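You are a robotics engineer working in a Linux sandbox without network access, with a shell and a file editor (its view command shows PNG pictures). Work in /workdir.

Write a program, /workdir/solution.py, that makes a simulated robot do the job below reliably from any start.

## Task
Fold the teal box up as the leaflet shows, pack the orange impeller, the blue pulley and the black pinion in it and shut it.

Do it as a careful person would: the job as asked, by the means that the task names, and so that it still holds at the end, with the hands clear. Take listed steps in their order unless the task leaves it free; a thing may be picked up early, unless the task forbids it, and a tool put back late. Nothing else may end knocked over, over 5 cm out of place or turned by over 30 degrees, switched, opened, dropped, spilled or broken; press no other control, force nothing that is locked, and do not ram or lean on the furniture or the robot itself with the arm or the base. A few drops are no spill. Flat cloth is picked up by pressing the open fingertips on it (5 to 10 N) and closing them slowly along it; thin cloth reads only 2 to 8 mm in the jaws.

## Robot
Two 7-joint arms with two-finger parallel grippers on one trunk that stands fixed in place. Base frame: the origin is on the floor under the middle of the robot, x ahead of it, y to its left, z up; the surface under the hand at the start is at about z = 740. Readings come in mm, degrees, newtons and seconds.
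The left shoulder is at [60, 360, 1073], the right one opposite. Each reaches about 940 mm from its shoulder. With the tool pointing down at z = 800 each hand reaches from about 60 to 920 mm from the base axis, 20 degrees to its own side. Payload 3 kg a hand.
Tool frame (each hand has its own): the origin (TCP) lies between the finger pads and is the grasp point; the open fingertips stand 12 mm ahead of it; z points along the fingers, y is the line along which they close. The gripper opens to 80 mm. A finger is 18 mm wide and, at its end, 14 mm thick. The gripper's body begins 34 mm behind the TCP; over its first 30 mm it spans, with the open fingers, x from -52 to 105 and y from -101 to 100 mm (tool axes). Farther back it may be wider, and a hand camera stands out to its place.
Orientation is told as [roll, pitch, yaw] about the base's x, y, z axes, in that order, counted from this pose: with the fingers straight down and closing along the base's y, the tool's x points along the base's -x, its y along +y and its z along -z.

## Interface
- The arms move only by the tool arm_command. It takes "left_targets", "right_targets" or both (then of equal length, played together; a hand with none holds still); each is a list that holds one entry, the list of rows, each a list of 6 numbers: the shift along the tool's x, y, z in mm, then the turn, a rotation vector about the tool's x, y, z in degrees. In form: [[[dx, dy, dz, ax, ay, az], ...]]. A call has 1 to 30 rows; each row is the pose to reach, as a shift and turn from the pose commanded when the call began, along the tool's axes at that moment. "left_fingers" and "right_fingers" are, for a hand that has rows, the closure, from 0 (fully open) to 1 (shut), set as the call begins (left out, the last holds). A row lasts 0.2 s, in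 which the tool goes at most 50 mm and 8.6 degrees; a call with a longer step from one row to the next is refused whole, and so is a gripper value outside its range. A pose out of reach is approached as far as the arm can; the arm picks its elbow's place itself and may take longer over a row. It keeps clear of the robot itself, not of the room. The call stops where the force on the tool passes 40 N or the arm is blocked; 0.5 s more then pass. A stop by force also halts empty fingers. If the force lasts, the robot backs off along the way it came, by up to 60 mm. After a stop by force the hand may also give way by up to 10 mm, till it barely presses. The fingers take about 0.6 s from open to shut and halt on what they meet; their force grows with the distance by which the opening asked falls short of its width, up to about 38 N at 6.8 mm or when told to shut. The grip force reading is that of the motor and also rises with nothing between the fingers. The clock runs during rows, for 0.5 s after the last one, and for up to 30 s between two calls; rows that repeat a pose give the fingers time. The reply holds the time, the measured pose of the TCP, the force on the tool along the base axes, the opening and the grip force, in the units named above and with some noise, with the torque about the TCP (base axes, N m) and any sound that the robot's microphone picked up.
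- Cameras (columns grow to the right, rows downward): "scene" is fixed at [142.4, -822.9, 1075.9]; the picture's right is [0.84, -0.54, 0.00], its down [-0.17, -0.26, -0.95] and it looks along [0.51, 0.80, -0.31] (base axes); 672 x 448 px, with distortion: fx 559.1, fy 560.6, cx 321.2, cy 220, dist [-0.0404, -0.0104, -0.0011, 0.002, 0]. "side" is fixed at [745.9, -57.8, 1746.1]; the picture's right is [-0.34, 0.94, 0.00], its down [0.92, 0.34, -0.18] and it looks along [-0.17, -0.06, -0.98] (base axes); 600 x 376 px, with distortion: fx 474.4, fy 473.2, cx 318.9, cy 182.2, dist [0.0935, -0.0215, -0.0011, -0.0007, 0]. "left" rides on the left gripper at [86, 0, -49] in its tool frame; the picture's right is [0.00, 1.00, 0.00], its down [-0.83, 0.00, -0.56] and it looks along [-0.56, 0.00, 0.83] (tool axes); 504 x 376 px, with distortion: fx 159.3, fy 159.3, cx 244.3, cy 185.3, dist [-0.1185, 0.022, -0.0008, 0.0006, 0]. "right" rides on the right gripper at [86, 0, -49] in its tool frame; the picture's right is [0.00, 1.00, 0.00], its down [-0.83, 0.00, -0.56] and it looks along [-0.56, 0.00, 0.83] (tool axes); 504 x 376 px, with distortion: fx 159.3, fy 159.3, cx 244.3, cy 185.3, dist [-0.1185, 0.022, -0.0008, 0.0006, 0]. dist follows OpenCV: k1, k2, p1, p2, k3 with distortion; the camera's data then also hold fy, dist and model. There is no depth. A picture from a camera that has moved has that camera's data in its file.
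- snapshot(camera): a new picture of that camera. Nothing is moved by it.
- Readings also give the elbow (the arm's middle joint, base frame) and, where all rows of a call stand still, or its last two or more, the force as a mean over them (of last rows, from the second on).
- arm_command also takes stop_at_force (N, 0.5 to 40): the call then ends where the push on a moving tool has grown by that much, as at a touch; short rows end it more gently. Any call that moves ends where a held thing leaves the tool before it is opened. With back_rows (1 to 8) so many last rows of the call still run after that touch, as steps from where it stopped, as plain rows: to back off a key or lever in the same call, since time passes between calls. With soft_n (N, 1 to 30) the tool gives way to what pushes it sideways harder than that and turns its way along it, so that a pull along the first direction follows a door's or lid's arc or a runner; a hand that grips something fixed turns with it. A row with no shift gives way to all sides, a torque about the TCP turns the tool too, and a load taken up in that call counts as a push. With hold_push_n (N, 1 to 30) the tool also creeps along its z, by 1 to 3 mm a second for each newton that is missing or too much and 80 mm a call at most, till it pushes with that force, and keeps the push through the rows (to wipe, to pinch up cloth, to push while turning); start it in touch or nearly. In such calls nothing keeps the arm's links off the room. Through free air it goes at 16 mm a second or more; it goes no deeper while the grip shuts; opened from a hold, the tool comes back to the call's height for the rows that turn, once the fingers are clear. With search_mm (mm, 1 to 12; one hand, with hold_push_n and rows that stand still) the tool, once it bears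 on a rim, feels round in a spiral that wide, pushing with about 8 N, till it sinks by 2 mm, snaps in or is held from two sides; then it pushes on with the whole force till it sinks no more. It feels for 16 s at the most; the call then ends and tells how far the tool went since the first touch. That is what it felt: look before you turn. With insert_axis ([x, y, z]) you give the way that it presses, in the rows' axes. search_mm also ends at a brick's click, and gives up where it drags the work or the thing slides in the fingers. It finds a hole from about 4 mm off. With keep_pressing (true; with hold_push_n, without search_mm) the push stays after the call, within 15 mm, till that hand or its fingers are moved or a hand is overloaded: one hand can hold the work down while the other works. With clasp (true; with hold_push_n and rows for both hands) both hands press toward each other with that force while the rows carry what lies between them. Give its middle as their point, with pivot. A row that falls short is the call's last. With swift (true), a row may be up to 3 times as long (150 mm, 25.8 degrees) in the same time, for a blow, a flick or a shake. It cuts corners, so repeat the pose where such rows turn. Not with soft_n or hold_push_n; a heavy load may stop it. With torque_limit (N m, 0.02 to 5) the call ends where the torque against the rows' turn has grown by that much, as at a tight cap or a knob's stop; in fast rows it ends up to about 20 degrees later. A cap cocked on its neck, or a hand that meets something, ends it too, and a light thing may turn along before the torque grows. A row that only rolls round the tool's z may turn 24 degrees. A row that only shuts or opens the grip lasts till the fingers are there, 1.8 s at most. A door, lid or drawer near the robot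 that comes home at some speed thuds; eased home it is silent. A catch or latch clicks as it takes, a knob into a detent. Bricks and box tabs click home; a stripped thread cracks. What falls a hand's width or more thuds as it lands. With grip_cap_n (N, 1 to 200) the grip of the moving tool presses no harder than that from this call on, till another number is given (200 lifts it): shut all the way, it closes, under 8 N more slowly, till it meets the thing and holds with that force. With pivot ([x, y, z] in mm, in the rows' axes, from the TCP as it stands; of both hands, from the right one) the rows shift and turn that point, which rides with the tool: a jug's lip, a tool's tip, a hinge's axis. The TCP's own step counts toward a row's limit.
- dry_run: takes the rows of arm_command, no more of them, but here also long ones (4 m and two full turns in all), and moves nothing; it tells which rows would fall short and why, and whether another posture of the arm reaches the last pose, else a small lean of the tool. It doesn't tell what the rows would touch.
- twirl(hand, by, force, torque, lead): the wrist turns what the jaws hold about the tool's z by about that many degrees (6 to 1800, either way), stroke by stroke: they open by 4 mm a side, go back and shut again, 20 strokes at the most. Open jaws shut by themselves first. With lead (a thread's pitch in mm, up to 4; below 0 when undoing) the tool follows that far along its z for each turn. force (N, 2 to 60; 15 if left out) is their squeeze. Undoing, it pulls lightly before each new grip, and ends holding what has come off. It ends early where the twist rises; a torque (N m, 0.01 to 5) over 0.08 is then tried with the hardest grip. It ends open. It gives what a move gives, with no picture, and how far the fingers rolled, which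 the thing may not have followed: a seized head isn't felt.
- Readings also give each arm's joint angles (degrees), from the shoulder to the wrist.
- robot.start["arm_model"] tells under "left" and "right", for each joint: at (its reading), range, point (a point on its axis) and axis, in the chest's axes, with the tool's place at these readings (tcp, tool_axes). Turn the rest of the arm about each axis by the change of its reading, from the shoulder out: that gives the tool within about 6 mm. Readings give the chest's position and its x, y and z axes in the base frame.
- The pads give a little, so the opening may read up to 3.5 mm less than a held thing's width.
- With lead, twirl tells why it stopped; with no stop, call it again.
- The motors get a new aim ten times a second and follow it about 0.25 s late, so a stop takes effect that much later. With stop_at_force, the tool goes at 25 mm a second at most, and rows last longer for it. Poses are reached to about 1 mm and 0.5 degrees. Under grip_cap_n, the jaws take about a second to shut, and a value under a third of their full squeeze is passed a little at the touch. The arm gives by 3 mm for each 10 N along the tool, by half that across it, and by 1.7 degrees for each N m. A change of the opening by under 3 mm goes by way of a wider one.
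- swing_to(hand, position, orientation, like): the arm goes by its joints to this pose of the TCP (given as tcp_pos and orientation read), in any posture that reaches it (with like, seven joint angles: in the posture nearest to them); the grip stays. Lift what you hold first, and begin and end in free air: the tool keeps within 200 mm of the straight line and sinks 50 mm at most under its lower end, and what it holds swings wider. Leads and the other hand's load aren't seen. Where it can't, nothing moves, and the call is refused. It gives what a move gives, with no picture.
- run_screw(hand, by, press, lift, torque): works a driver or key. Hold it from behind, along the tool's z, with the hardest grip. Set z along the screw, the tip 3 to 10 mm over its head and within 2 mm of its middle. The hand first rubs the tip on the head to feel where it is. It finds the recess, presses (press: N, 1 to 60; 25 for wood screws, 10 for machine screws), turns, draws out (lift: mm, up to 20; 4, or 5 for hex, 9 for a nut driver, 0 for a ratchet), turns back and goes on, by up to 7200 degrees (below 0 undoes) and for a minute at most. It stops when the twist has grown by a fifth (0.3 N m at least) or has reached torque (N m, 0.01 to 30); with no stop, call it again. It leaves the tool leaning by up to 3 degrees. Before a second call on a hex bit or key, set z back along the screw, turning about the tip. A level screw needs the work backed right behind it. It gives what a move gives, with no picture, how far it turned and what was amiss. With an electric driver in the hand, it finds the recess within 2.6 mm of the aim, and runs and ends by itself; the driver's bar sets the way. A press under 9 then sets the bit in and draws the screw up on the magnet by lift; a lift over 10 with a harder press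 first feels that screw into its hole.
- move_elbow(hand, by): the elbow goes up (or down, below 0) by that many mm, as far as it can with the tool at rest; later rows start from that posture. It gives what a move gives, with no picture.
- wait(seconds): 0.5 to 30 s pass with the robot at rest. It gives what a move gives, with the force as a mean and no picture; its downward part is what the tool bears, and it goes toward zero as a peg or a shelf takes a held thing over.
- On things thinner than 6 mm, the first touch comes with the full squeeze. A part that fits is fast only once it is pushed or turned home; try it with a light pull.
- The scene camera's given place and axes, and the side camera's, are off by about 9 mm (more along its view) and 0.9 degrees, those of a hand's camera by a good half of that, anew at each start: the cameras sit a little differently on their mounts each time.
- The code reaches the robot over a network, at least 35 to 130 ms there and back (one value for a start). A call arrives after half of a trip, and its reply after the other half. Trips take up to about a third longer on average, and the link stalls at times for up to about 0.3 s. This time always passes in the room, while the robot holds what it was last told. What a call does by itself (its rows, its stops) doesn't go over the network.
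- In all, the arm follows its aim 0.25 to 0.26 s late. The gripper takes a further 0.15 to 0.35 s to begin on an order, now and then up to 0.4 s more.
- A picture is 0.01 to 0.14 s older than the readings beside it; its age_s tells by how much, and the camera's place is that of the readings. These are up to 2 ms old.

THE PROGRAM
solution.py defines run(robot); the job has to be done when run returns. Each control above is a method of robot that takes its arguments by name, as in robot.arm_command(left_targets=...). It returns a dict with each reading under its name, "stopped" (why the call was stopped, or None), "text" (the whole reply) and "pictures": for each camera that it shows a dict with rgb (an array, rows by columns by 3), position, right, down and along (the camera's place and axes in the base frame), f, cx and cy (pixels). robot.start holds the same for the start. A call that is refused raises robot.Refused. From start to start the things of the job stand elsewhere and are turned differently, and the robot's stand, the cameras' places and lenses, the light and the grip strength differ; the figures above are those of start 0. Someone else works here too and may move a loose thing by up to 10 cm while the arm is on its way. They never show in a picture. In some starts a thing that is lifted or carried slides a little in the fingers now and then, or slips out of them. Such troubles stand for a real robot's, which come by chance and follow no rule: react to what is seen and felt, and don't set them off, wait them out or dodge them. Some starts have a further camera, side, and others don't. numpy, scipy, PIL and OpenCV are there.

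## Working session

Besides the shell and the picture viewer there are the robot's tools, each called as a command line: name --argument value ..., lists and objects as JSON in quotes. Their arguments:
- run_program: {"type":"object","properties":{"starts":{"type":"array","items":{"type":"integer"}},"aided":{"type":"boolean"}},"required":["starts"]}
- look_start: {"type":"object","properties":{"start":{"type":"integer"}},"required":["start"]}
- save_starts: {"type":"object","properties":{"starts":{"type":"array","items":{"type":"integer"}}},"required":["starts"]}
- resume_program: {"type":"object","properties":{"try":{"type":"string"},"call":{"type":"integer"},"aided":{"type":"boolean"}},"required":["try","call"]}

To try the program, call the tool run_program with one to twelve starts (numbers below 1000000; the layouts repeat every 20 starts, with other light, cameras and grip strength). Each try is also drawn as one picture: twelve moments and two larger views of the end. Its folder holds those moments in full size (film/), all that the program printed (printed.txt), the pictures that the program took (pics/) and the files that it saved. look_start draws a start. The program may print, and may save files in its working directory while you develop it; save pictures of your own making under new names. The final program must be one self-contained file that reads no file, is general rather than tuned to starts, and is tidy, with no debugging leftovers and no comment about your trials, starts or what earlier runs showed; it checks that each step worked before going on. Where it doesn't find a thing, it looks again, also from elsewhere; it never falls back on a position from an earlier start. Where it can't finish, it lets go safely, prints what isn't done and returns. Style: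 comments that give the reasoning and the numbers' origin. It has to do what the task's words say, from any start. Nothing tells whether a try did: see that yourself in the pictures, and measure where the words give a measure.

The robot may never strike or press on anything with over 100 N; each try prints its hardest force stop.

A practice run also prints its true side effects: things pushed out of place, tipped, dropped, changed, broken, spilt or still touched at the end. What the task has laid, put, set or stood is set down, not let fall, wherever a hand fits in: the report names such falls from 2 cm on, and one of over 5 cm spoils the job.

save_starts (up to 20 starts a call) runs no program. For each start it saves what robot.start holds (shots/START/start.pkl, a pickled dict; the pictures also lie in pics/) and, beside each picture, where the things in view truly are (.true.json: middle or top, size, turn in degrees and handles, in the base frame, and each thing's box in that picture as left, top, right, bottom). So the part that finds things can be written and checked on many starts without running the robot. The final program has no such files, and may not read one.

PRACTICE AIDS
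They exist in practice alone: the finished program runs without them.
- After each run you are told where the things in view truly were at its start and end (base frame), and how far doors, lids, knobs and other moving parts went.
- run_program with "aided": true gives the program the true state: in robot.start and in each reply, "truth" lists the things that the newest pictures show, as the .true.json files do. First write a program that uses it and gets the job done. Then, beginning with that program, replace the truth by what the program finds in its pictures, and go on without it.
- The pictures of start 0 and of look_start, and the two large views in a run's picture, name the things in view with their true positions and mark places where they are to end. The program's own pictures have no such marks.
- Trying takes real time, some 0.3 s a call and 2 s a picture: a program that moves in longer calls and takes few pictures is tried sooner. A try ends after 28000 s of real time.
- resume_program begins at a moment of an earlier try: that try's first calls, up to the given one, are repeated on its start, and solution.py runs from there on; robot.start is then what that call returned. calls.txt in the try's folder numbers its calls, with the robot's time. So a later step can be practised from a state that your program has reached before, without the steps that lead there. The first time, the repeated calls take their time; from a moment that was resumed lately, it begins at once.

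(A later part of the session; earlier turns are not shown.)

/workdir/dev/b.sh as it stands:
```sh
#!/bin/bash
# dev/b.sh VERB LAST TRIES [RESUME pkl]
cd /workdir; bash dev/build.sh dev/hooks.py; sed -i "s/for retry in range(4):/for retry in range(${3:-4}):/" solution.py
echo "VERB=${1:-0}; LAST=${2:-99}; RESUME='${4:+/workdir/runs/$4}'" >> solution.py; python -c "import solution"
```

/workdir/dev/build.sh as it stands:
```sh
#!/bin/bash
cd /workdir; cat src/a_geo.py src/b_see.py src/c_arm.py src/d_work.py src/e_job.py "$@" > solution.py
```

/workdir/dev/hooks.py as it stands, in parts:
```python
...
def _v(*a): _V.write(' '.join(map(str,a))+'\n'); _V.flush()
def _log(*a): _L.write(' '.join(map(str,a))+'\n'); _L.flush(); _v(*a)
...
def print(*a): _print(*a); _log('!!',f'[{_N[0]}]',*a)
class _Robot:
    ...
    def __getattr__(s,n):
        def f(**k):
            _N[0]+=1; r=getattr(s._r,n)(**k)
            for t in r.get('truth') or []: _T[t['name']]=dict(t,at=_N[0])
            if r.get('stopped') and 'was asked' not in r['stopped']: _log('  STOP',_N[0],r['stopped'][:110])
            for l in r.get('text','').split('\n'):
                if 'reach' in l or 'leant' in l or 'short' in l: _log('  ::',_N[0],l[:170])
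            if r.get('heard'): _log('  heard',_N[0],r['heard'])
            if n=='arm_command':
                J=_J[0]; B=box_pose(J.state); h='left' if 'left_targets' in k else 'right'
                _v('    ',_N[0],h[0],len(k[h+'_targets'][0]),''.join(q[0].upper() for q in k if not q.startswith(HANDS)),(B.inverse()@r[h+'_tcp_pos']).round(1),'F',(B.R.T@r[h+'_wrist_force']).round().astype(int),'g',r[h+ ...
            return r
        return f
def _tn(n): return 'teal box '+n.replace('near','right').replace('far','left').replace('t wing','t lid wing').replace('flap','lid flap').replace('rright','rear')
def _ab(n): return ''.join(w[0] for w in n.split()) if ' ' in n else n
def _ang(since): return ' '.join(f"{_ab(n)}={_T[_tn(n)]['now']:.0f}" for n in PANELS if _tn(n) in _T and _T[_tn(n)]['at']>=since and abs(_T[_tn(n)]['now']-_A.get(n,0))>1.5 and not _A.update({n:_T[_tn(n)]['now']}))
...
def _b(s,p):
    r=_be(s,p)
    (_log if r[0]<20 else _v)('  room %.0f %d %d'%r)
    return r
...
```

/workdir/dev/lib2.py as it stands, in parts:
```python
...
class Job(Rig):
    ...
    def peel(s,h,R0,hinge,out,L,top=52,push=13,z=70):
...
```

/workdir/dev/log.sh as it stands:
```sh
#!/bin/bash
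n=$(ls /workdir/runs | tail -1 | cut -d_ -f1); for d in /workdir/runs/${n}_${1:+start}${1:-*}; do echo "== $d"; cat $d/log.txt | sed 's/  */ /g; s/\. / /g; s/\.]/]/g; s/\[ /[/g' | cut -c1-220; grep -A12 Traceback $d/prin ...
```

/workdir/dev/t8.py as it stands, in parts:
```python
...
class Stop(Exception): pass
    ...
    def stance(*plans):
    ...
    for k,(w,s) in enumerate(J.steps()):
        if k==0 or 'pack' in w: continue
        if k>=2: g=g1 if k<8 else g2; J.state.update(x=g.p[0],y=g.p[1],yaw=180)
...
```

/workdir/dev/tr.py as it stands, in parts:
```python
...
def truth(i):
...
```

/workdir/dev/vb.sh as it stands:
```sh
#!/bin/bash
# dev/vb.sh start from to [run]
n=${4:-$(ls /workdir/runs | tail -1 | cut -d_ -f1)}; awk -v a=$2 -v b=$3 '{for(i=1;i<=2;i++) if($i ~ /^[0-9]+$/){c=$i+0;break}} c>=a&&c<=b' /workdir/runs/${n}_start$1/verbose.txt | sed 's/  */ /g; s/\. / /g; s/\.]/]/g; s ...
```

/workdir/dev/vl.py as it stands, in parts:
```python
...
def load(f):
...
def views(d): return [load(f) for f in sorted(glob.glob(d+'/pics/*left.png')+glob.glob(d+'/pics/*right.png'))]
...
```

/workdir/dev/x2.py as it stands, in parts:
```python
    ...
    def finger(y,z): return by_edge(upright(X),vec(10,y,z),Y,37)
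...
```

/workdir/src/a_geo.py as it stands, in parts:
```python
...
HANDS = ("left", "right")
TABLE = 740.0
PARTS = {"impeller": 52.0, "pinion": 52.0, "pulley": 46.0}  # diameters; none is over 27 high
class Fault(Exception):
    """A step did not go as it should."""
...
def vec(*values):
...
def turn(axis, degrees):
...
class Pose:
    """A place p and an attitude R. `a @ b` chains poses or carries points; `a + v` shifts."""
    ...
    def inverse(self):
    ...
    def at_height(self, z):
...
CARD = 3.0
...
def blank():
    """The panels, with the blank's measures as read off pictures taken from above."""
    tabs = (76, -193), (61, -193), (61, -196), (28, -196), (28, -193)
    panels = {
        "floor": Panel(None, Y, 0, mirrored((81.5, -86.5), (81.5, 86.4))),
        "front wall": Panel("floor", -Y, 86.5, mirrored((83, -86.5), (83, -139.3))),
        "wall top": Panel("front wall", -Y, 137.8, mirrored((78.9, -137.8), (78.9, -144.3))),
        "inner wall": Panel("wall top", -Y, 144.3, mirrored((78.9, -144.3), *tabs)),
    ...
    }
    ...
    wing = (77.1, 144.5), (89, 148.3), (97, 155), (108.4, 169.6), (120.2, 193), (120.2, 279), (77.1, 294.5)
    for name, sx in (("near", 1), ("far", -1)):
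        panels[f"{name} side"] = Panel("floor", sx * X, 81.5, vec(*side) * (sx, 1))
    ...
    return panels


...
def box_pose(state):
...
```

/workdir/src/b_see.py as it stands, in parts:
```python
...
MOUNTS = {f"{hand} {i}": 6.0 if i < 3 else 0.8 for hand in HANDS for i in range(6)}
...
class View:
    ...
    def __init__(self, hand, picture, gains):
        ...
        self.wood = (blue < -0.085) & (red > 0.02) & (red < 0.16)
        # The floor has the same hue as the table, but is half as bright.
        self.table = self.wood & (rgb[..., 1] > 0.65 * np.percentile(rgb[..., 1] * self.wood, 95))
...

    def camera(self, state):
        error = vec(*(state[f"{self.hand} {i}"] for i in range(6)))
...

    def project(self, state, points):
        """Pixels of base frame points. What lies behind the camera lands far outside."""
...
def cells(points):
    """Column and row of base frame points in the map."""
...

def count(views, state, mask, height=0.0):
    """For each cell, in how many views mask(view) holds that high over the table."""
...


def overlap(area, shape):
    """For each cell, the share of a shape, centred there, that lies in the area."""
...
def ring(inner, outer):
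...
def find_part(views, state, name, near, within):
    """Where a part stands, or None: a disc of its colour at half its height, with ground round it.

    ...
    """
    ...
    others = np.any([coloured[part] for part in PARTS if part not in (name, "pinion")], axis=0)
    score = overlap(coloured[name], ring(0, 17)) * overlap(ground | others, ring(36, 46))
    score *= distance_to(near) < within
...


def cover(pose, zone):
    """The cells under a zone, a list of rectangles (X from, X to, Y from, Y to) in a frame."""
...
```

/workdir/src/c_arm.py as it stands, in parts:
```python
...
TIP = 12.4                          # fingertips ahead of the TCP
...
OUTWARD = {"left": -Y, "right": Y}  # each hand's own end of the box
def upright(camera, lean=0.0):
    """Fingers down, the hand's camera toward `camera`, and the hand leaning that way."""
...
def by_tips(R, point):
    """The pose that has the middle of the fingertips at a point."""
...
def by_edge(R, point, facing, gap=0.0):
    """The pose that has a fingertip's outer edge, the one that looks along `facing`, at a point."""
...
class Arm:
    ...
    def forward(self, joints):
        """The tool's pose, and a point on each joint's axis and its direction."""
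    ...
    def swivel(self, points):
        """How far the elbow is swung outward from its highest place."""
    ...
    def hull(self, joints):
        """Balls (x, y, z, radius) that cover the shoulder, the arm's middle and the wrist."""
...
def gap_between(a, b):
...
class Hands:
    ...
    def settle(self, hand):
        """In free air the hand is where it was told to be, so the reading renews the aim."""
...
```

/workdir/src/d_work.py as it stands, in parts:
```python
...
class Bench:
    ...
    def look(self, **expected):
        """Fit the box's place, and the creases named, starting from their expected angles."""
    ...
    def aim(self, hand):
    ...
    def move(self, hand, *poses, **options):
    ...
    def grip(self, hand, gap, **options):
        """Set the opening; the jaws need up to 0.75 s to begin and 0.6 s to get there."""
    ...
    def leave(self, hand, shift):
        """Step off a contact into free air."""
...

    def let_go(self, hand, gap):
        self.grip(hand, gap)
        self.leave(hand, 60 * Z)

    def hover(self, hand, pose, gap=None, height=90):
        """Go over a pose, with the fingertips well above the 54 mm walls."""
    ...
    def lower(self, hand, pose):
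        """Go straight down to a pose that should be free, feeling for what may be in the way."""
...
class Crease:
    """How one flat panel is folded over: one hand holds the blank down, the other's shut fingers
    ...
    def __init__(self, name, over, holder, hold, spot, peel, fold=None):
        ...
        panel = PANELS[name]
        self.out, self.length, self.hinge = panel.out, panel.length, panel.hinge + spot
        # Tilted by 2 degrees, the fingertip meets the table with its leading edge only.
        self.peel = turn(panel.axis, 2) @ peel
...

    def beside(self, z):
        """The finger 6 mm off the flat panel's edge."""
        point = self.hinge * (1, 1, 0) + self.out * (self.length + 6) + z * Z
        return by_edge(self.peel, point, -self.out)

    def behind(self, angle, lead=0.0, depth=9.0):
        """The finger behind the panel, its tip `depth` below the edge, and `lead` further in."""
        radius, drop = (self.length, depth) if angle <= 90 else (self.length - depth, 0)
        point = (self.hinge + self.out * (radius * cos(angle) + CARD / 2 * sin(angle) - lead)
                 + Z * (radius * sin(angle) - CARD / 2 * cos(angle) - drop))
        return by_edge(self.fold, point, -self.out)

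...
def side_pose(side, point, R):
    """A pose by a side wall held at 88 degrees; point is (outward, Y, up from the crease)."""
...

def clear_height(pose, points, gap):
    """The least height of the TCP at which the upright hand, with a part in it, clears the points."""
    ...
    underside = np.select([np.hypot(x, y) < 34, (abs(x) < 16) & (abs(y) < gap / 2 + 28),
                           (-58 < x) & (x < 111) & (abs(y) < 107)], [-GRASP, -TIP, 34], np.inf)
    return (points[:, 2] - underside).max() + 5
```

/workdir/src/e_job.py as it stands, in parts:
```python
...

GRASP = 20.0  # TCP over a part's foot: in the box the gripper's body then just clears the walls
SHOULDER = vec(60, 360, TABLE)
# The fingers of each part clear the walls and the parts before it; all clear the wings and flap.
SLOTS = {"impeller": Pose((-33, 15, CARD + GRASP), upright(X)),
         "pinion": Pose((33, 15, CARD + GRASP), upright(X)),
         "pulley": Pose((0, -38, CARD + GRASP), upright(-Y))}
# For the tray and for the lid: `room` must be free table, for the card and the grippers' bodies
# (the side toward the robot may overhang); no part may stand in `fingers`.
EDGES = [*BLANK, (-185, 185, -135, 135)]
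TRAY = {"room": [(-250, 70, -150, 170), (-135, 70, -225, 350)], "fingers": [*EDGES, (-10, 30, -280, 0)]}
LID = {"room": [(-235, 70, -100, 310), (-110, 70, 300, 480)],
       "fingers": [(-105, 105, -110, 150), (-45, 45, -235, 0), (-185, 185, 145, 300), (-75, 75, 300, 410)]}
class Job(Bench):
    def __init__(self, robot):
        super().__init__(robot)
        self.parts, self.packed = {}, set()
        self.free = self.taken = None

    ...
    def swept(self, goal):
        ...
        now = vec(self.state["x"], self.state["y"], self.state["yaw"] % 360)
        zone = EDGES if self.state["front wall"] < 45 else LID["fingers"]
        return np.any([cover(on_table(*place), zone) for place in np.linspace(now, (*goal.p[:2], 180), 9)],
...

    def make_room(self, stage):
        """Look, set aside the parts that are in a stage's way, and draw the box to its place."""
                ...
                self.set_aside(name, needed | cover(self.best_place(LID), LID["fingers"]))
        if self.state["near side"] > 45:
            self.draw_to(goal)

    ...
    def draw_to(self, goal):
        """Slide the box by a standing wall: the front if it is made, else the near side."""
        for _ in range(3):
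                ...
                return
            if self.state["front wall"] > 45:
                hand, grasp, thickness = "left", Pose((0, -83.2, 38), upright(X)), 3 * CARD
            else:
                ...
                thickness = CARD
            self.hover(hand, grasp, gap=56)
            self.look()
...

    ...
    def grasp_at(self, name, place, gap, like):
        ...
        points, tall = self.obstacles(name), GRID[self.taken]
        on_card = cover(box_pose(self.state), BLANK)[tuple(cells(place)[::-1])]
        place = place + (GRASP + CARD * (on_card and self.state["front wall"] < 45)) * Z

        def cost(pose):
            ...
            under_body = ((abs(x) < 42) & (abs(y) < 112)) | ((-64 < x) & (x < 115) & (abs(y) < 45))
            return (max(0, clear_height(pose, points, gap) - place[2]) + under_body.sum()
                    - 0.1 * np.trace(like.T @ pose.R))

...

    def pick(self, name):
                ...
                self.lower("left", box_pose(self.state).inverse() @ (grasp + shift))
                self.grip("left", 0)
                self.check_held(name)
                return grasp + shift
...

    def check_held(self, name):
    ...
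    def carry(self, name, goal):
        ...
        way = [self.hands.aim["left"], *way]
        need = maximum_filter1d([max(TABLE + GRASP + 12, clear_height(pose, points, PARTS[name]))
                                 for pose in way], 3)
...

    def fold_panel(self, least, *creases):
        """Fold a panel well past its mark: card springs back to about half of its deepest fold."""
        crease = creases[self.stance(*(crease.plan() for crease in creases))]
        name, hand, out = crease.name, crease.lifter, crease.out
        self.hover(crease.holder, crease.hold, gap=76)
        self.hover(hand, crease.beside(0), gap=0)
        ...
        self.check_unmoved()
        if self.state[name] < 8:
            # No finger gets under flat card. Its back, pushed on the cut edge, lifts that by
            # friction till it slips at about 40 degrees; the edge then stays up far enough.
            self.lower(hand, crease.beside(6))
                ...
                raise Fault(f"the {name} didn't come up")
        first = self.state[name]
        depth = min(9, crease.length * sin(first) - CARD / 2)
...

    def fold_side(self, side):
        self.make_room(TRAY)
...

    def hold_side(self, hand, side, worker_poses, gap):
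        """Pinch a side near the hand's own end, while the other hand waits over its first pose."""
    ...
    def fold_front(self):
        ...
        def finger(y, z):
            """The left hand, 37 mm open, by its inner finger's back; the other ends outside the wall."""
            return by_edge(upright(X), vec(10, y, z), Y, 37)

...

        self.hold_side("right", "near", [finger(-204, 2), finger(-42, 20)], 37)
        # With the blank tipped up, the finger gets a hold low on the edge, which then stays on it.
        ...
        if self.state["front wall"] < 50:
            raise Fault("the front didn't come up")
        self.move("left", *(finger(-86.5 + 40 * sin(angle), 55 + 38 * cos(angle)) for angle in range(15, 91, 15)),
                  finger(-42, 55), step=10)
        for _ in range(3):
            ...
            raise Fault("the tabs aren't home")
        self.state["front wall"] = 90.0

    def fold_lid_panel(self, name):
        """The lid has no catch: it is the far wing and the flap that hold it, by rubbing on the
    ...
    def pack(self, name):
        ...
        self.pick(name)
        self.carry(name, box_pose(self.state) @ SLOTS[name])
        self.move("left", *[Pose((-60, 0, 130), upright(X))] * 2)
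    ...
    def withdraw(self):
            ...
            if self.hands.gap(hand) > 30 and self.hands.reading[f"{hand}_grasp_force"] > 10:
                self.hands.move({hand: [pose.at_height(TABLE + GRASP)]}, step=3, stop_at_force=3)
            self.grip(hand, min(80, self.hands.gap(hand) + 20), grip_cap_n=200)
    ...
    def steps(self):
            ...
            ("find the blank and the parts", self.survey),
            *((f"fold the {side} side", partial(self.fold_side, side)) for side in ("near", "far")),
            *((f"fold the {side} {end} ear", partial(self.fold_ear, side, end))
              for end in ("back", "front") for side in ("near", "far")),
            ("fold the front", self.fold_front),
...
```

```bash
cd /workdir; cat > dev/t13.py <<'E'
# offline survey check on runs: python dev/t13.py run_dir...
exec(open('dev/vl.py').read()); import pickle
N={'impeller':'orange impeller','pinion':'black pinion','pulley':'blue pulley'}; ims=[]
for r in sys.argv[1:]:
    F=sorted(f for f in glob.glob(f'{r}/pics/*.png') if '/000_' not in f)[:6]; V=[load(f) for f in F]; k=int(r.split('start')[1])%20; T=truth(k)
    st=pickle.load(open(f'{r}/step1.pkl','rb'))[2]['state']; o=[]
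    for n in PARTS:
        p=find_part(V,st,n,box_pose(st)@(-150*Y),400); o.append(None if p is None else (p-T[N[n]]['centre'])[:2].round())
    print(r,o)
    if len(sys.argv)==2:
        for v in V[::2]:
            im=v.rgb[:270,:,::-1].copy(); m=im.copy(); m[v.colour['pinion'][:270]]=(255,0,255); m[v.colour['impeller'][:270]]=(0,0,255); m[v.wood[:270]]=(0,255,255); ims.append(np.vstack([im,m]))
        cv2.imwrite('dev/v/a.png',np.hstack(ims))
E
python dev/t13.py runs/057_* runs/056_*; python dev/t13.py runs/057_start106
```

```text
runs/057_start100 [array([0., 0.]), array([1., 0.]), array([1., 1.])]
runs/057_start101 [array([-3., -0.]), array([-1.,  1.]), array([0., 1.])]
runs/057_start104 [array([-0.,  2.]), array([-0.,  2.]), array([1., 5.])]
runs/057_start106 [array([-4., -1.]), array([236., -47.]), array([ 0., -0.])]
runs/057_start109 [array([-1., -0.]), array([1., 0.]), array([-2., -1.])]
runs/057_start110 [array([-2., -0.]), array([-1.,  1.]), array([0., 1.])]
runs/057_start113 [array([-3., -0.]), array([ 1., -0.]), array([ 0., -0.])]
runs/057_start115 [array([2., 1.]), array([ 2., -0.]), array([1., 0.])]
runs/056_start0 [array([-1.,  1.]), array([-1.,  2.]), array([-2.,  1.])]
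runs/056_start15 [array([ 1., -0.]), array([1., 1.]), array([0., 0.])]
runs/056_start2 [array([ 1., -0.]), array([1., 2.]), array([1., 3.])]
runs/057_start106 [array([-4., -1.]), array([236., -47.]), array([ 0., -0.])]
```

View /workdir/dev/v/a.png

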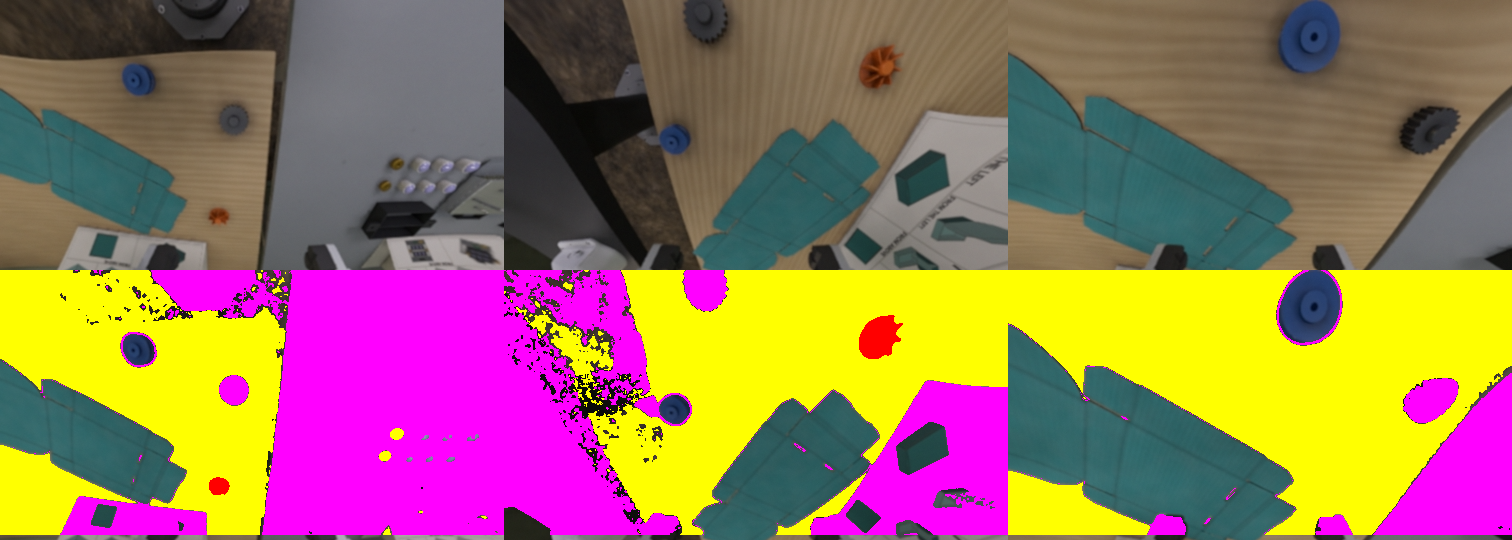

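```bash
cd /workdir; cat > dev/t14.py <<'E'
exec(open('dev/vl.py').read())
R=[]
for d,k in [(f'shots/{i}',i%20) for i in range(60)]+[(r,int(r.split('start')[1])%20) for r in glob.glob('runs/05[67]_*')]:
    F=sorted(glob.glob(d+'/pics/*left.png'))[:4]; c=vec(*truth(k)['black pinion']['centre']); st=dict.fromkeys(MOUNTS,0.)
    for f in F:
        v=load(f); u,w=v.project(st,c+5*Z).round().astype(int)
        if 5<u<499 and 5<w<255:
            g=cv2.GaussianBlur(v.rgb[:265,:,1].astype(np.float32),(0,0),.7); lev=np.percentile(g*v.wood[:265],95); R.append(np.percentile(g[w-3:w+4,u-3:u+4],70)/lev)
print(len(R),np.percentile(R,[0,10,50,90,97,100]).round(2)*100)
E
python dev/t14.py
```

```text
100 [31. 41. 47. 60. 66. 83.]
```

```bash
cd /workdir; python - <<'E'
def sub(f,*pairs):
    s=open(f).read()
    for a,b in pairs:
        assert s.count(a)==1,(f,a,s.count(a))
        s=s.replace(a,b)
    open(f,'w').write(s)
def between(f,a,b):
    s=open(f).read(); return s[s.index(a):s.index(b,s.index(a))]
open('dev/ed.py','w').write('''def sub(f,*pairs):
    s=open(f).read()
    for a,b in pairs:
        assert s.count(a)==1,(f,a,s.count(a))
        s=s.replace(a,b)
    open(f,'w').write(s)
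def between(f,a,b):
    s=open(f).read(); return s[s.index(a):s.index(b,s.index(a))]
A,B,C,D,E=('src/'+n+'.py' for n in ('a_geo','b_see','c_arm','d_work','e_job'))
''')
A,B,C,D,E=('src/'+n+'.py' for n in ('a_geo','b_see','c_arm','d_work','e_job'))
sub(B,(between(B,"        # The floor has the same hue","    def camera"),
'''        # The floor has the table's hue and the leaflet the pinion's; brightness tells them apart.
        bright = rgb[..., 1] / (np.percentile(rgb[..., 1] * self.wood, 95) + 1)
        self.table = self.wood & (bright > 0.65)
        grey = (abs(red) < 0.08) & (abs(blue - 0.015) < 0.085)
        self.colour = {"impeller": red >= 0.16, "pulley": blue >= 0.1,
                       "pinion": grey & (bright > 0) & (bright < 0.8)}

'''),
('''    score = overlap(coloured[name], ring(0, 17)) *''','''    # The robot is as grey as the pinion, and may hide another part in one of the views.
    coloured["pinion"] &= ~others
    score = overlap(coloured[name], ring(0, 17)) *'''))
sub(D,('''    def let_go(self, hand, gap):
        self.grip(hand, gap)''','''    def let_go(self, hand, gap):
        self.grip(hand, gap, grip_cap_n=200)'''),
(between(D,"    def beside(self, z):","    def behind"),
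'''    def beside(self, z):
        """The finger 6 mm off the flat panel's edge."""
        point = self.hinge * (1, 1, 0) + self.out * (self.length + 6) + z * Z
        return by_edge(self.peel, point, -self.out)

    def on_edge(self, angle, bite):
        """The fingertip low on the cut edge, and pushed `bite` toward the crease."""
        point = self.hinge + turn(self.axis, angle) @ ((self.length - bite) * self.out - 1.1 * Z)
        return by_edge(self.peel, point, -self.out)

'''),
("        self.out, self.length, self.hinge = panel.out, panel.length, panel.hinge + spot\n",
 "        self.out, self.axis, self.length = panel.out, panel.axis, panel.length\n        self.hinge = panel.hinge + spot\n"))
sub(E,(between(E,"        if self.state[name] < 8:\n            # No finger","        first = self.state[name]"),
'''        if self.state[name] < 8:
            self.peel(crease)
'''),
('''    def fold_panel(self, least''','''    def peel(self, crease):
        """No finger gets under flat card. Its tip, pushed into the cut edge, lifts that by friction;
        the edge then stays up far enough to get a finger behind it."""
        hand = crease.lifter
        self.lower(hand, crease.beside(5))
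        self.hands.settle(hand)
        felt = self.move(hand, crease.beside(-4), step=2, stop_at_force=2)
        level = felt * (self.aim(hand).p - crease.beside(0).p) * Z
        # Card that overhangs the table would buckle downward, so there the finger comes in rising.
        if felt or self.free[cell_of(box_pose(self.state) @ crease.on_edge(0, 26).p)]:
            self.move(hand, crease.beside(0.4) + level)
        # The two wrists give 0.5 mm for each newton, and about 10 N are needed.
        self.move(hand, *[crease.on_edge(0, 6) + level] * 3, step=2)
        self.move(hand, *(crease.on_edge(angle, 6 + angle / 15) + level for angle in range(4, 53, 4)))
        self.leave(hand, 30 * crease.out)
        self.look(**{crease.name: 20})
        if self.state[crease.name] < 8:
            raise Fault(f"the {crease.name} didn't come up")

    def fold_panel(self, least'''),
("        name, hand, out = crease.name, crease.lifter, crease.out\n","        name, hand = crease.name, crease.lifter\n"),
("[tuple(cells(place)[::-1])]","[cell_of(place)]"),
(between(E,"    def fold_side(self, side):","    def hold_side"),
'''    def standing(self):
        return [side for side in SIDES if self.state[f"{side} side"] > 65]

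    def fold_side(self, count):
        """Fold sides till so many stand. The first is the one that the arms get at best."""
        self.make_room(TRAY)
        if len(self.standing()) < count:
            sides = [side for side in SIDES if side not in self.standing()]
            if len(sides) == 2 and (self.taken & cover(box_pose(self.state), [(-260, 0, -180, 180)])).any():
                sides = ["near"]
            # The holder leans back, so that the near side passes under its camera.
            self.fold_panel(65, *(Crease(f"{side} side", 160, holder,
                                         by_tips(upright(X, -7), vec(15 if side == "near" else 25, 0, CARD)
                                                 + 70 * OUTWARD[holder]),
                                         -68 * OUTWARD[holder], upright(-OUTWARD[holder]))
                                  for side in sides for holder in HANDS))

'''),
('''            *((f"fold the {side} side", partial(self.fold_side, side)) for side in ("near", "far")),
            *((f"fold the {side} {end} ear", partial(self.fold_ear, side, end))
              for end in ("back", "front") for side in ("near", "far")),''',
'''            ("fold a side", partial(self.fold_side, 1)),
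            ("fold the other side", partial(self.fold_side, 2)),
            *((f"fold the {side} {end} ear", partial(self.fold_ear, side, end))
              for end in ("back", "front") for side in SIDES),'''),
('''        if self.state["near side"] > 45:
            self.draw_to(goal)''','''        if self.standing():
            self.draw_to(goal)'''),
(between(E,'''            if self.state["front wall"] > 45:
                hand, grasp''',"            self.hover(hand, grasp, gap=56)"),
'''            if "front wall" in self.made:
                grasps, thickness = [("left", Pose((0, -83.2, 38), upright(X)))], 3 * CARD
            else:
                grasps, thickness = [(hand, side_pose(self.standing()[0], 50 * OUTWARD[hand] + 36 * Z,
                                                      upright(OUTWARD[hand]))) for hand in HANDS], CARD
            here = box_pose(self.state).inverse()
            parked = {hand: [here @ self.hands.aim[hand]] for hand in HANDS}
            hand, grasp = grasps[self.stance(*({**parked, hand: [grasp, here @ goal @ grasp]}
                                               for hand, grasp in grasps))]
'''),
("the front if it is made, else the near side.","the front if it is made, else a side."),
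('''zone = EDGES if self.state["front wall"] < 45 else LID["fingers"]''','''zone = LID["fingers"] if "front wall" in self.made else EDGES'''),
('''(on_card and self.state["front wall"] < 45)''','''(on_card and "front wall" not in self.made)'''),
("        self.parts, self.packed = {}, set()\n","        self.parts, self.packed, self.made = {}, set(), set()\n"),
('''        self.state["front wall"] = 90.0
''','''        self.state["front wall"] = 90.0
        self.made.add("front wall")
'''),
("37 mm open, by its inner","50 mm open, by its inner"),("vec(10, y, z), Y, 37)","vec(10, y, z), Y, 50)"),("finger(-42, 20)], 37)","finger(-42, 20)], 50)"),
("(-10, 30, -280, 0)","(-10, 30, -290, 0)"),
('''            raise Fault("the front didn't come up")
''','''            raise Fault("the front didn't come up")
        self.hands.settle("left")
'''),
(between(E,"GRASP = 20.0","SHOULDER ="),'''# The TCP's height over a part's foot. In the box the gripper's body then just clears the walls; the
# pulley is taken higher, as its thin upper flange would wedge in the notch across the pads.
GRASP = {"impeller": 20.0, "pinion": 20.0, "pulley": 25.0}
'''),
(between(E,"SLOTS = {","# For the tray and"),'''SLOTS = {"impeller": Pose((-33, 15, CARD), upright(X)), "pinion": Pose((33, 15, CARD), upright(X)),
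         "pulley": Pose((0, -38, CARD), upright(-Y))}
'''),
("place + (GRASP + CARD *","place + (GRASP[name] + CARD *"),
("clear_height(pose, points, gap) - place[2]","clear_height(pose, points, gap, GRASP[name]) - place[2]"),
("max(TABLE + GRASP + 12, clear_height(pose, points, PARTS[name]))","max(TABLE + GRASP[name] + 12, clear_height(pose, points, PARTS[name], GRASP[name]))"),
('''                self.grip("left", 0)
                self.check_held(name)''','''                self.move("left", *[self.aim("left")] * 9, gap=0, grip_cap_n=18)
                self.check_held(name)'''),
("box_pose(self.state) @ SLOTS[name])","box_pose(self.state) @ SLOTS[name] + GRASP[name] * Z)"),
("pose.at_height(TABLE + GRASP)","pose.at_height(TABLE + 18)"),
)
sub(D,("def clear_height(pose, points, gap):","def clear_height(pose, points, gap, foot):"),("[-GRASP, -TIP, 34]","[-foot, -TIP, 34]"))
sub(B,('''def count(views''','''def cell_of(point):
    return tuple(cells(point)[::-1])


def count(views'''))
sub(A,('TABLE = 740.0','SIDES = ("near", "far")\nTABLE = 740.0'),('for name, sx in (("near", 1), ("far", -1)):','for name, sx in zip(SIDES, (1, -1)):'))
E
python dev/t13.py runs/057_start106; sed -i "s/        if k==0 or 'pack' in w: continue/        if k==0 or 'pack' in w or k>1: continue/" dev/t8.py; python dev/t8.py | cut -c1-170
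```

```text
runs/057_start106 [array([-4., -1.]), array([1., 1.]), array([ 0., -0.])]
0 [643.0, -149.0] 155.0 [548. -52.] [548. -52.] ['imp', 'pin'] 10/45/0 46/30/15 | []
1 [450.0, -61.0] -168.0 [432. -52.] [444. -52.] ['pul', 'pin'] 10/0/15 46/0/30 | []
2 [580.0, -120.0] 170.0 [496. -52.] [504. -52.] ['imp', 'pin'] 46/30/15 46/0/30 | []
3 [523.0, -204.0] -179.0 [472. -48.] [472. -52.] ['pul', 'imp', 'pin'] 44/45/0 46/0/30 | []
4 [462.0, -231.0] 164.0 [504. -52.] [496. -52.] ['pin', 'pul', 'imp'] -20/0/15 47/0/15 43/0/15 28/45/15 | []
5 [517.0, -173.0] 178.0 [484. -52.] [496. -52.] ['pul', 'pin'] 45/45/0 46/0/30 | []
6 [634.0, -141.0] 146.0 [520. -52.] [520. -52.] ['pin', 'pul'] -3/45/0 46/30/15 | []
7 [562.0, -63.0] 176.0 [480. -52.] [492. -52.] ['pul', 'imp'] 46/30/15 46/0/30 | []
8 [505.0, -224.0] -169.0 [520. -72.] [520. -52.] ['pul', 'imp', 'pin'] 46/45/0 40/0/45 | []
9 [648.0, -224.0] -176.0 [520. -52.] [520. -52.] ['imp', 'pin'] 46/15/30 27/0/45 | []
10 [590.0, -52.0] -172.0 [484. -52.] [496. -52.] ['imp', 'pin'] 46/15/15 46/0/45 | []
11 [594.0, -193.0] -169.0 [500. -52.] [512. -52.] ['pin', 'pul'] 46/0/30 28/0/45 | []
12 [490.0, -113.0] -153.0 [500. -48.] [500. -52.] ['imp', 'pin', 'pul'] 46/30/0 29/0/45 | []
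13 [513.0, -187.0] 158.0 [500. -52.] [488. -48.] ['pin'] 45/45/0 46/15/15 | []
14 [628.0, -177.0] 165.0 [520. -52.] [520. -52.] ['pin', 'imp'] 34/45/15 46/15/30 | []
15 [534.0, -124.0] 174.0 [480. -76.] [476. -52.] ['imp', 'pul', 'pin'] 46/45/0 46/0/30 | []
16 [558.0, -53.0] -161.0 [500. -52.] [512. -52.] ['imp'] 46/0/30 38/0/45 | []
17 [521.0, -100.0] 147.0 [496. -52.] [520. -52.] ['pul', 'imp'] 26/45/0 47/0/30 | []
18 [487.0, -48.0] -178.0 [460. -52.] [472. -52.] ['pin', 'imp'] 47/30/0 47/0/15 | []
19 [472.0, -176.0] -159.0 [ 448. -112.] [460. -52.] ['pin', 'imp', 'pul'] 42/30/0 36/0/45 | []
```

```bash
cd /workdir; python - <<'E'
exec(open('dev/ed.py').read())
sub('dev/hooks.py',("'touch' if r['stopped'] else '',_ang(_N[0]))","'touch' if r['stopped'] else '',_ang(_N[0]),_room(J,r))"),
("def _tn(n)","""def _room(J,r):
    q={h:vec(*r[h+'_joint angles']) for h in HANDS}; A=J.hands.arms; g=gap_between(*(np.vstack(A[h].hull(q[h])) for h in HANDS))
    if g<12: _log('  ARMGAP',_N[0],round(g))
    return '' if g>45 else 'GAP %.0f sw %.0f %.0f'%(g,*(A[h].swivel(A[h].forward(q[h])[1]) for h in HANDS))
def _tn(n)"""),
("(_log if r[0]<20 else _v)('  room","_v('  room"))
E
cat > dev/lg.sh <<'E'
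#!/bin/bash
# short log: only faults, stops, big errors
bash /workdir/dev/log.sh $1 | grep -v -E '^ look [0-9]+ [-0-9,]+ mv[0-4] err -?[0-2],-?[0-3],-?[01] n [0-9]+ \| $' | sed -E 's/^(#[0-9]+) .* call ([0-9]+) t=.*/\1@\2/; s/^ look ([0-9]+) [-0-9,]+ (mv[0-9]+) err -?[0-2],-?[0-2],-?[01] n [0-9]+/ \2/; s/ mv[0-3] / /; s/ \| $//; s/\(the readings.*//' | tr '\n' ' ' | sed 's/== .workdir.runs./\n/g; s/!!/\n!!/g; s/  */ /g'; echo
E
bash dev/b.sh 0 2 2
```

```text
(no output)
```

run_program --starts '[100,104,110]' --aided true

```text
start 100: the program ran to its end; ended at 209 s after 118 calls; force stops 0; side effects: none; picture: runs/062_start100/film.png
truly, at the start (base frame, mm): teal box middle [643.0, -149.0, 741.0], turned 155.0 degrees; orange impeller middle [558.0, 134.0, 752.0], turned -69.0 degrees; teal box inside top [643.0, -150.0, 743.0], turned 155.0 degrees; blue pulley middle [665.0, 211.0, 753.0], turned 180.0 degrees; black pinion middle [635.0, 109.0, 753.0], turned -95.0 degrees; teal box right back ear middle [499.0, -205.0, 741.0], turned to 0.0 degrees (shut 90.0, open 0.0); teal box right lid wing middle [462.0, -310.0, 741.0], turned to 0.0 degrees (shut 90.0, open 0.0); teal box back wall middle [596.0, -251.0, 741.0], turned to -0.0 degrees (shut 90.0, open 0.0); teal box lid middle [551.0, -348.0, 741.0], turned to 0.0 degrees (shut 90.0, open 0.0); teal box right side middle [546.0, -104.0, 741.0], turned to -0.0 degrees (shut 90.0, open 0.0); teal box left back ear middle [693.0, -295.0, 741.0], turned to 0.0 degrees (shut 90.0, open 0.0); teal box left lid wing middle [638.0, -392.0, 741.0], turned to 0.0 degrees (shut 90.0, open 0.0); teal box lid flap middle [508.0, -441.0, 741.0], turned to 0.0 degrees (shut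 90.0, open 0.0); teal box left side middle [740.0, -194.0, 741.0], turned to -0.0 degrees (shut 90.0, open 0.0); teal box right front ear middle [593.0, -2.0, 741.0], turned to -0.0 degrees (shut 90.0, open 0.0); teal box front wall middle [690.0, -47.0, 741.0], turned to -0.0 degrees (shut 90.0, open 0.0)
truly, at the end (base frame, mm): teal box middle [547.0, -56.0, 742.0], turned 180.0 degrees; orange impeller middle [603.0, 255.0, 752.0], turned -70.0 degrees; teal box inside top [547.0, -58.0, 743.0], turned 180.0 degrees; blue pulley middle [665.0, 211.0, 753.0], turned 180.0 degrees; black pinion middle [706.0, 143.0, 753.0], turned -95.0 degrees; teal box inner wall middle [547.0, 113.0, 742.0], turned to 0.0 degrees (shut 90.0, open 0.0); teal box lid middle [547.0, -275.0, 742.0], turned to -0.0 degrees (shut 90.0, open 0.0); teal box wall top middle [547.0, 85.0, 742.0], turned to 0.2 degrees (shut 90.0, open 0.0); teal box lid flap middle [547.0, -378.0, 741.0], turned to 0.0 degrees (shut 90.0, open 0.0); teal box front wall middle [547.0, 56.0, 742.0], turned to -0.0 degrees (shut 90.0, open 0.0); teal box right front ear middle [452.0, 55.0, 765.0], turned to -18.1 degrees (shut 90.0, open 0.0); teal box right lid wing middle [450.0, -279.0, 742.0], turned to 0.0 degrees (shut 90.0, open 0.0); teal box left front ear middle [640.0, 56.0, 765.0], turned to -11.0 degrees (shut 90.0, open 0.0); teal box left lid wing middle [644.0, -279.0, 742.0], turned to 0.1 degrees (shut 90.0, open 0.0); teal box back wall middle [547.0, -168.0, 742.0], turned to 0.0 degrees (shut 90.0, open 0.0); teal box right back ear middle [452.0, -166.0, 765.0], turned to -18.2 degrees (shut 90.0, open 0.0)
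truly, parts that move: teal box right back ear turns from 90 (shut) to 0 (open) degrees: 0 at the start, -35.8 to 0.1 on the way, -18.2 at the end; teal box right lid wing turns from 90 (shut) to 0 (open) degrees: 0 at the start, 0 to 0 on the way, 0 at the end; teal box back wall turns from 90 (shut) to 0 (open) degrees: -0 at the start, -0.1 to 0.1 on the way, 0 at the end; teal box lid turns from 90 (shut) to 0 (open) degrees: 0 at the start, -0.1 to 0.1 on the way, -0 at the end; teal box right side turns from 90 (shut) to 0 (open) degrees: -0 at the start, -0 to 149.4 on the way, 78 at the end; teal box left back ear turns from 90 (shut) to 0 (open) degrees: 0 at the start, -27.9 to 0.1 on the way, -11 at the end; teal box left lid wing turns from 90 (shut) to 0 (open) degrees: 0 at the start, 0 to 0.1 on the way, 0.1 at the end; teal box lid flap turns from 90 (shut) to 0 (open) degrees: 0 at the start, 0 to 0 on the way, 0 at the end
ALL STEPS DONE

start 104: the program ran to its end; ended at 120 s after 61 calls; force stops 0; side effects: none; picture: runs/062_start104/film.png
truly, at the start (base frame, mm): teal box middle [462.0, -231.0, 741.0], turned 164.0 degrees; orange impeller middle [560.0, 32.0, 752.0], turned -116.0 degrees; teal box inside top [462.0, -233.0, 743.0], turned 164.0 degrees; blue pulley middle [421.0, 93.0, 753.0], turned -171.0 degrees; black pinion middle [497.0, 112.0, 753.0], turned -96.0 degrees; teal box left back ear middle [535.0, -368.0, 741.0], turned to 0.0 degrees (shut 90.0, open 0.0); teal box left lid wing middle [495.0, -471.0, 741.0], turned to 0.0 degrees (shut 90.0, open 0.0); teal box back wall middle [432.0, -339.0, 741.0], turned to -0.0 degrees (shut 90.0, open 0.0); teal box left side middle [565.0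, -260.0, 741.0], turned to -0.0 degrees (shut 90.0, open 0.0); teal box lid middle [402.0, -442.0, 741.0], turned to -0.0 degrees (shut 90.0, open 0.0); teal box right back ear middle [329.0, -309.0, 741.0], turned to 0.0 degrees (shut 90.0, open 0.0); teal box lid flap middle [375.0, -540.0, 741.0], turned to 0.0 degrees (shut 90.0, open 0.0); teal box right lid wing middle [308.0, -419.0, 741.0], turned to 0.0 degrees (shut 90.0, open 0.0); teal box left front ear middle [596.0, -152.0, 741.0], turned to -0.0 degrees (shut 90.0, open 0.0); teal box right side middle [359.0, -202.0, 741.0], turned to -0.0 degrees (shut 90.0, open 0.0); box leaflet middle [860.0, -130.0, 873.0], turned -105.0 degrees
truly, at the end (base frame, mm): teal box middle [462.0, -231.0, 741.0], turned 164.0 degrees; orange impeller middle [725.0, 53.0, 752.0], turned -134.0 degrees; teal box inside top [462.0, -233.0, 743.0], turned 164.0 degrees; blue pulley middle [691.0, 131.0, 753.0], turned -171.0 degrees; black pinion middle [613.0, 148.0, 753.0], turned -96.0 degrees; teal box back wall middle [432.0, -339.0, 741.0], turned to -0.0 degrees (shut 90.0, open 0.0); teal box right front ear middle [390.0, -94.0, 741.0], turned to -0.0 degrees (shut 90.0, open 0.0); teal box right side middle [359.0, -202.0, 741.0], turned to -0.0 degrees (shut 90.0, open 0.0); teal box right back ear middle [329.0, -309.0, 741.0], turned to 0.0 degrees (shut 90.0, open 0.0); teal box left back ear middle [535.0, -368.0, 741.0], turned to 0.0 degrees (shut 90.0, open 0.0); teal box left side middle [565.0, -260.0, 741.0], turned to -0.0 degrees (shut 90.0, open 0.0); teal box lid middle [402.0, -442.0, 741.0], turned to -0.0 degrees (shut 90.0, open 0.0); teal box front wall middle [493.0, -123.0, 741.0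], turned to -0.0 degrees (shut 90.0, open 0.0); teal box wall top middle [501.0, -95.0, 741.0], turned to -0.0 degrees (shut 90.0, open 0.0); teal box right lid wing middle [308.0, -419.0, 741.0], turned to 0.0 degrees (shut 90.0, open 0.0); teal box inner wall middle [508.0, -68.0, 741.0], turned to -0.0 degrees (shut 90.0, open 0.0)
truly, parts that move: teal box left back ear turns from 90 (shut) to 0 (open) degrees: 0 at the start, 0 to 0 on the way, 0 at the end; teal box left lid wing turns from 90 (shut) to 0 (open) degrees: 0 at the start, 0 to 0 on the way, 0 at the end; teal box back wall turns from 90 (shut) to 0 (open) degrees: -0 at the start, -0 to -0 on the way, -0 at the end; teal box left side turns from 90 (shut) to 0 (open) degrees: -0 at the start, -0 to -0 on the way, -0 at the end; teal box lid turns from 90 (shut) to 0 (open) degrees: -0 at the start, -0 to -0 on the way, -0 at the end; teal box right back ear turns from 90 (shut) to 0 (open) degrees: 0 at the start, 0 to 0 on the way, 0 at the end; teal box lid flap turns from 90 (shut) to 0 (open) degrees: 0 at the start, 0 to 0 on the way, 0 at the end; teal box right lid wing turns from 90 (shut) to 0 (open) degrees: 0 at the start, 0 to 0 on the way, 0 at the end
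Trying to fold a side: a pose is out of reach
Trying to fold a side: a pose is out of reach
FAILED fold a side

start 110: the program ran to its end; ended at 198 s after 115 calls; force stops 0; side effects: none; picture: runs/062_start110/film.png
truly, at the start (base frame, mm): teal box middle [590.0, -52.0, 741.0], turned -172.0 degrees; orange impeller middle [569.0, 101.0, 755.0], turned -179.0 degrees; teal box inside top [590.0, -54.0, 743.0], turned -172.0 degrees; blue pulley middle [584.0, 201.0, 753.0], turned 113.0 degrees; black pinion middle [769.0, 100.0, 753.0], turned -104.0 degrees; box leaflet middle [837.0, -190.0, 873.0], turned -88.0 degrees; teal box lid middle [619.0, -269.0, 741.0], turned to 0.0 degrees (shut 90.0, open 0.0); teal box back wall middle [605.0, -163.0, 741.0], turned to -0.0 degrees (shut 90.0, open 0.0); teal box left lid wing middle [715.0, -260.0, 741.0], turned to 0.0 degrees (shut 90.0, open 0.0); teal box right lid wing middle [523.0, -285.0, 741.0], turned to 0.0 degrees (shut 90.0, open 0.0); teal box left back ear middle [711.0, -149.0, 741.0], turned to 0.0 degrees (shut 90.0, open 0.0); teal box right back ear middle [499.0, -177.0, 741.0], turned to 0.0 degrees (shut 90.0, open 0.0); teal box lid flap middle [632.0, -371.0, 741.0], turned to 0.0 degrees (shut 90.0, open 0.0); teal box inner wall middle [568.0, 116.0, 741.0], turned to 0.0 degrees (shut 90.0, open 0.0); teal box wall top middle [572.0, 88.0, 741.0], turned to 0.0 degrees (shut 90.0, open 0.0); teal box right front ear middle [469.0, 46.0, 741.0], turned to -0.0 degrees (shut 90.0, open 0.0)
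truly, at the end (base frame, mm): teal box middle [473.0, -53.0, 741.0], turned -179.0 degrees; orange impeller middle [690.0, 160.0, 752.0], turned -179.0 degrees; teal box inside top [473.0, -55.0, 743.0], turned -179.0 degrees; blue pulley middle [584.0, 201.0, 753.0], turned 113.0 degrees; black pinion middle [779.0, 151.0, 753.0], turned -104.0 degrees; teal box inner wall middle [471.0, 116.0, 742.0], turned to -0.0 degrees (shut 90.0, open 0.0); teal box lid middle [476.0, -273.0, 741.0], turned to 0.0 degrees (shut 90.0, open 0.0); teal box wall top middle [472.0, 88.0, 742.0], turned to 0.2 degrees (shut 90.0, open 0.0); teal box lid flap middle [478.0, -375.0, 741.0], turned to 0.0 degrees (shut 90.0, open 0.0); teal box front wall middle [472.0, 59.0, 741.0], turned to 0.0 degrees (shut 90.0, open 0.0); teal box left front ear middle [564.0, 60.0, 765.0], turned to -9.2 degrees (shut 90.0, open 0.0); teal box right lid wing middle [380.0, -277.0, 742.0], turned to 0.2 degrees (shut 90.0, open 0.0); teal box right front ear middle [376.0, 56.0, 765.0], turned to -17.5 degrees (shut 90.0, open 0.0); teal box left lid wing middle [573.0, -275.0, 742.0], turned to 0.1 degrees (shut 90.0, open 0.0); teal box back wall middle [475.0, -166.0, 741.0], turned to -0.0 degrees (shut 90.0, open 0.0); teal box right back ear middle [380.0, -165.0, 765.0], turned to -17.5 degrees (shut 90.0, open 0.0)
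truly, parts that move: teal box lid turns from 90 (shut) to 0 (open) degrees: 0 at the start, -0.1 to 0.2 on the way, 0 at the end; teal box back wall turns from 90 (shut) to 0 (open) degrees: -0 at the start, -0.3 to 0.1 on the way, -0 at the end; teal box left lid wing turns from 90 (shut) to 0 (open) degrees: 0 at the start, 0 to 0.1 on the way, 0.1 at the end; teal box right lid wing turns from 90 (shut) to 0 (open) degrees: 0 at the start, 0 to 0.2 on the way, 0.2 at the end; teal box left back ear turns from 90 (shut) to 0 (open) degrees: 0 at the start, -23.9 to 0.1 on the way, -9.1 at the end; teal box right back ear turns from 90 (shut) to 0 (open) degrees: 0 at the start, -36.6 to 0 on the way, -17.5 at the end; teal box lid flap turns from 90 (shut) to 0 (open) degrees: 0 at the start, 0 to 0 on the way, 0 at the end; teal box inner wall turns from 90 (shut) to 0 (open) degrees: 0 at the start, 0 to 0 on the way, -0 at the end
ALL STEPS DONE
```

```bash
cd /workdir; bash dev/lg.sh; for s in 100 104 110; do grep -A5 -E "l 5 S|r 5 S" runs/$(ls runs | tail -1 | cut -d_ -f1)_start$s/verbose.txt | grep -A4 "g 0.0" | sed 's/  */ /g' | cut -c1-120; done
```

```text
062_start100 #0@0 #1@9 aside impeller [558 134 740] to [600 256 740] aside pinion [637 108 740] to [708 144 740] mv7 ns~10 ns~79 nfe~-19 nbe~-18 #2@69 look 82 655,-151,152 mv5 err 4,2,-2 n 216 fs~20 fs~76 ffe~-12 fbe~-11 end 118 208.6 
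062_start104 #0@0 #1@9 aside pinion [500 107 740] to [616 148 740] aside pulley [421 94 740] to [692 132 740] aside impeller [558 33 740] to [720 52 740] :: 49 left hand out of reach, approached as far as the arm can: row 7 (row 7: the arm would meet the other arm; short by 11.0 mm and 1.0 degrees) ARMGAP 49 -7 
!! [49] Trying to fold a side: a pose is out of reach ARMGAP 50 -7 :: 51 left hand out of reach, approached as far as the arm can: row 2 (row 2: the arm would meet the other arm; short by 20.0 mm and 0.0 degrees) ARMGAP 51 -8 fw~1 wt~-1 iw~-2 bw~2 lid~-2 flap~-0 ns~1 nw~0 nfe~-1 nbe~-1 fs~-0 fw~-3 ffe~-1 fbe~-1 :: 59 left hand out of reach, approached as far as the arm can: row 7 (row 7: the arm would meet the other arm; short by 5.0 mm and 0.0 degrees) ARMGAP 59 -8 
!! [59] Trying to fold a side: a pose is out of reach ARMGAP 60 -8 :: 61 left hand out of reach, approached as far as the arm can: row 1 (row 1: the arm would meet the other arm; short by 20.0 mm and 0.0 degrees) ARMGAP 61 -8 end 61 119.7 
062_start110 #0@0 #1@9 aside impeller [569 102 740] to [688 160 740] aside pinion [771 98 740] to [780 148 740] mv6 ns~15 ns~77 nfe~-18 nbe~-17 #2@65 fs~18 fs~75 ffe~-9 fbe~-9 end 115 197.5 
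 51 l 1 [152.6 -67.5 88.7] F [ 0 -1 0] g 0.0 
 52 l 15 S [152.7 -67.5 17.9] F [0 0 0] g 0.0 
 53 l 5 S [152.2 -67.8 12.9] F [ 0 -1 0] g 0.0 touch 
 54 l 1 [152.3 -68.3 12.8] F [ 0 0 -1] g 0.0 
 55 l 8 [142.9 -68.4 12.9] F [ 7 -3 1] g 0.0 
 56 l 13 [121.5 -68.3 46.2] F [ 0 -1 0] g 0.0 ns=10 
 57 l 2 [150.7 -68.1 46.2] F [0 0 0] g 0.0 
 look 59 650,-149,153 mv7 err -1,1,-1 n 88 ns~10 | 
--
 96 l 5 S [ 23.5 -69.4 16.4] F [-1 0 1] g 76.4 touch 
 97 l 9 HKI [ 22.8 -69.2 15.7] F [ 7 -4 23] g 76.6 
 47 r 1 [152.5 67.6 90.4] F [ 0 -1 -1] g 0.0 
 48 r 15 S [152.2 67.6 17.1] F [-1 0 0] g 0.0 
 49 r 5 S [153.4 68.2 12.7] F [ 0 0 -1] g 0.0 touch 
 50 r 1 [151.4 68.1 13.5] F [ 0 -1 -1] g 0.0 
 51 r 9 [142.2 68.6 13.2] F [8 2 2] g 0.0 
 52 r 13 [125.3 69.5 46.1] F [14 6 6] g 0.0 ns=41 
 53 r 2 [150.4 66.4 45. ] F [-1 0 0] g 0.0 ns=15 
 look 55 596,-50,188 mv6 err 1,2,-1 n 77 ns~15 | 
--
 93 r 5 S [23.7 69.4 16.4] F [0 1 1] g 76.2 touch 
 94 r 9 HKI [23.6 69.4 16. ] F [ 6 3 24] g 76.1 
```

```bash
cd /workdir; bash dev/vb.sh 104 43 50; sed -n 44,50p runs/062_start104/calls.txt; grep -h GAP runs/062_start1[01]0/verbose.txt | grep -o 'GAP.*' | tr '\n' ';'
```

```text
 43 l 6 G [-170.6 -342.9 19.9] F [0 0 -1] g 61.9 
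 44 l 3 [-169.9 -342.9 79.5] F [0 0 -1] g 61.9 
 45 l 11 [55.4 -193.6 169.4] F [-1 1 0] g 61.9 
 to [720 52 740]
 room -19 0 15
 room 47 0 15
 room 43 0 15
 48 r 15 [13.3 68.6 90.4] F [0 -2 -1] g 76.1 
 :: 49 left hand out of reach, approached as far as the arm can: row 7 (row 7: the arm would meet the other arm; short by 11.0 mm and 1.0 degrees)
 ARMGAP 49 -7
 49 l 7 [146.8 -76.6 94.5] F [0 0 -1] g 0.0 GAP -7 sw 3 -6
!! [49] Trying to fold a side: a pose is out of reach
 ARMGAP 50 -7
 50 l 6 G [146.9 -76.3 94.6] F [0 0 0] g 19.8 GAP -7 sw 3 -6
 room 47 0 15
 room 43 0 15
44 82.8 s arm_command
45 85.6 s arm_command
46 88.0 s swing_to
47 92.2 s swing_to
48 96.1 s arm_command
49 98.4 s arm_command
50 100.5 s arm_command
GAP 42 sw -5 34;GAP 45 sw 27 17;
```

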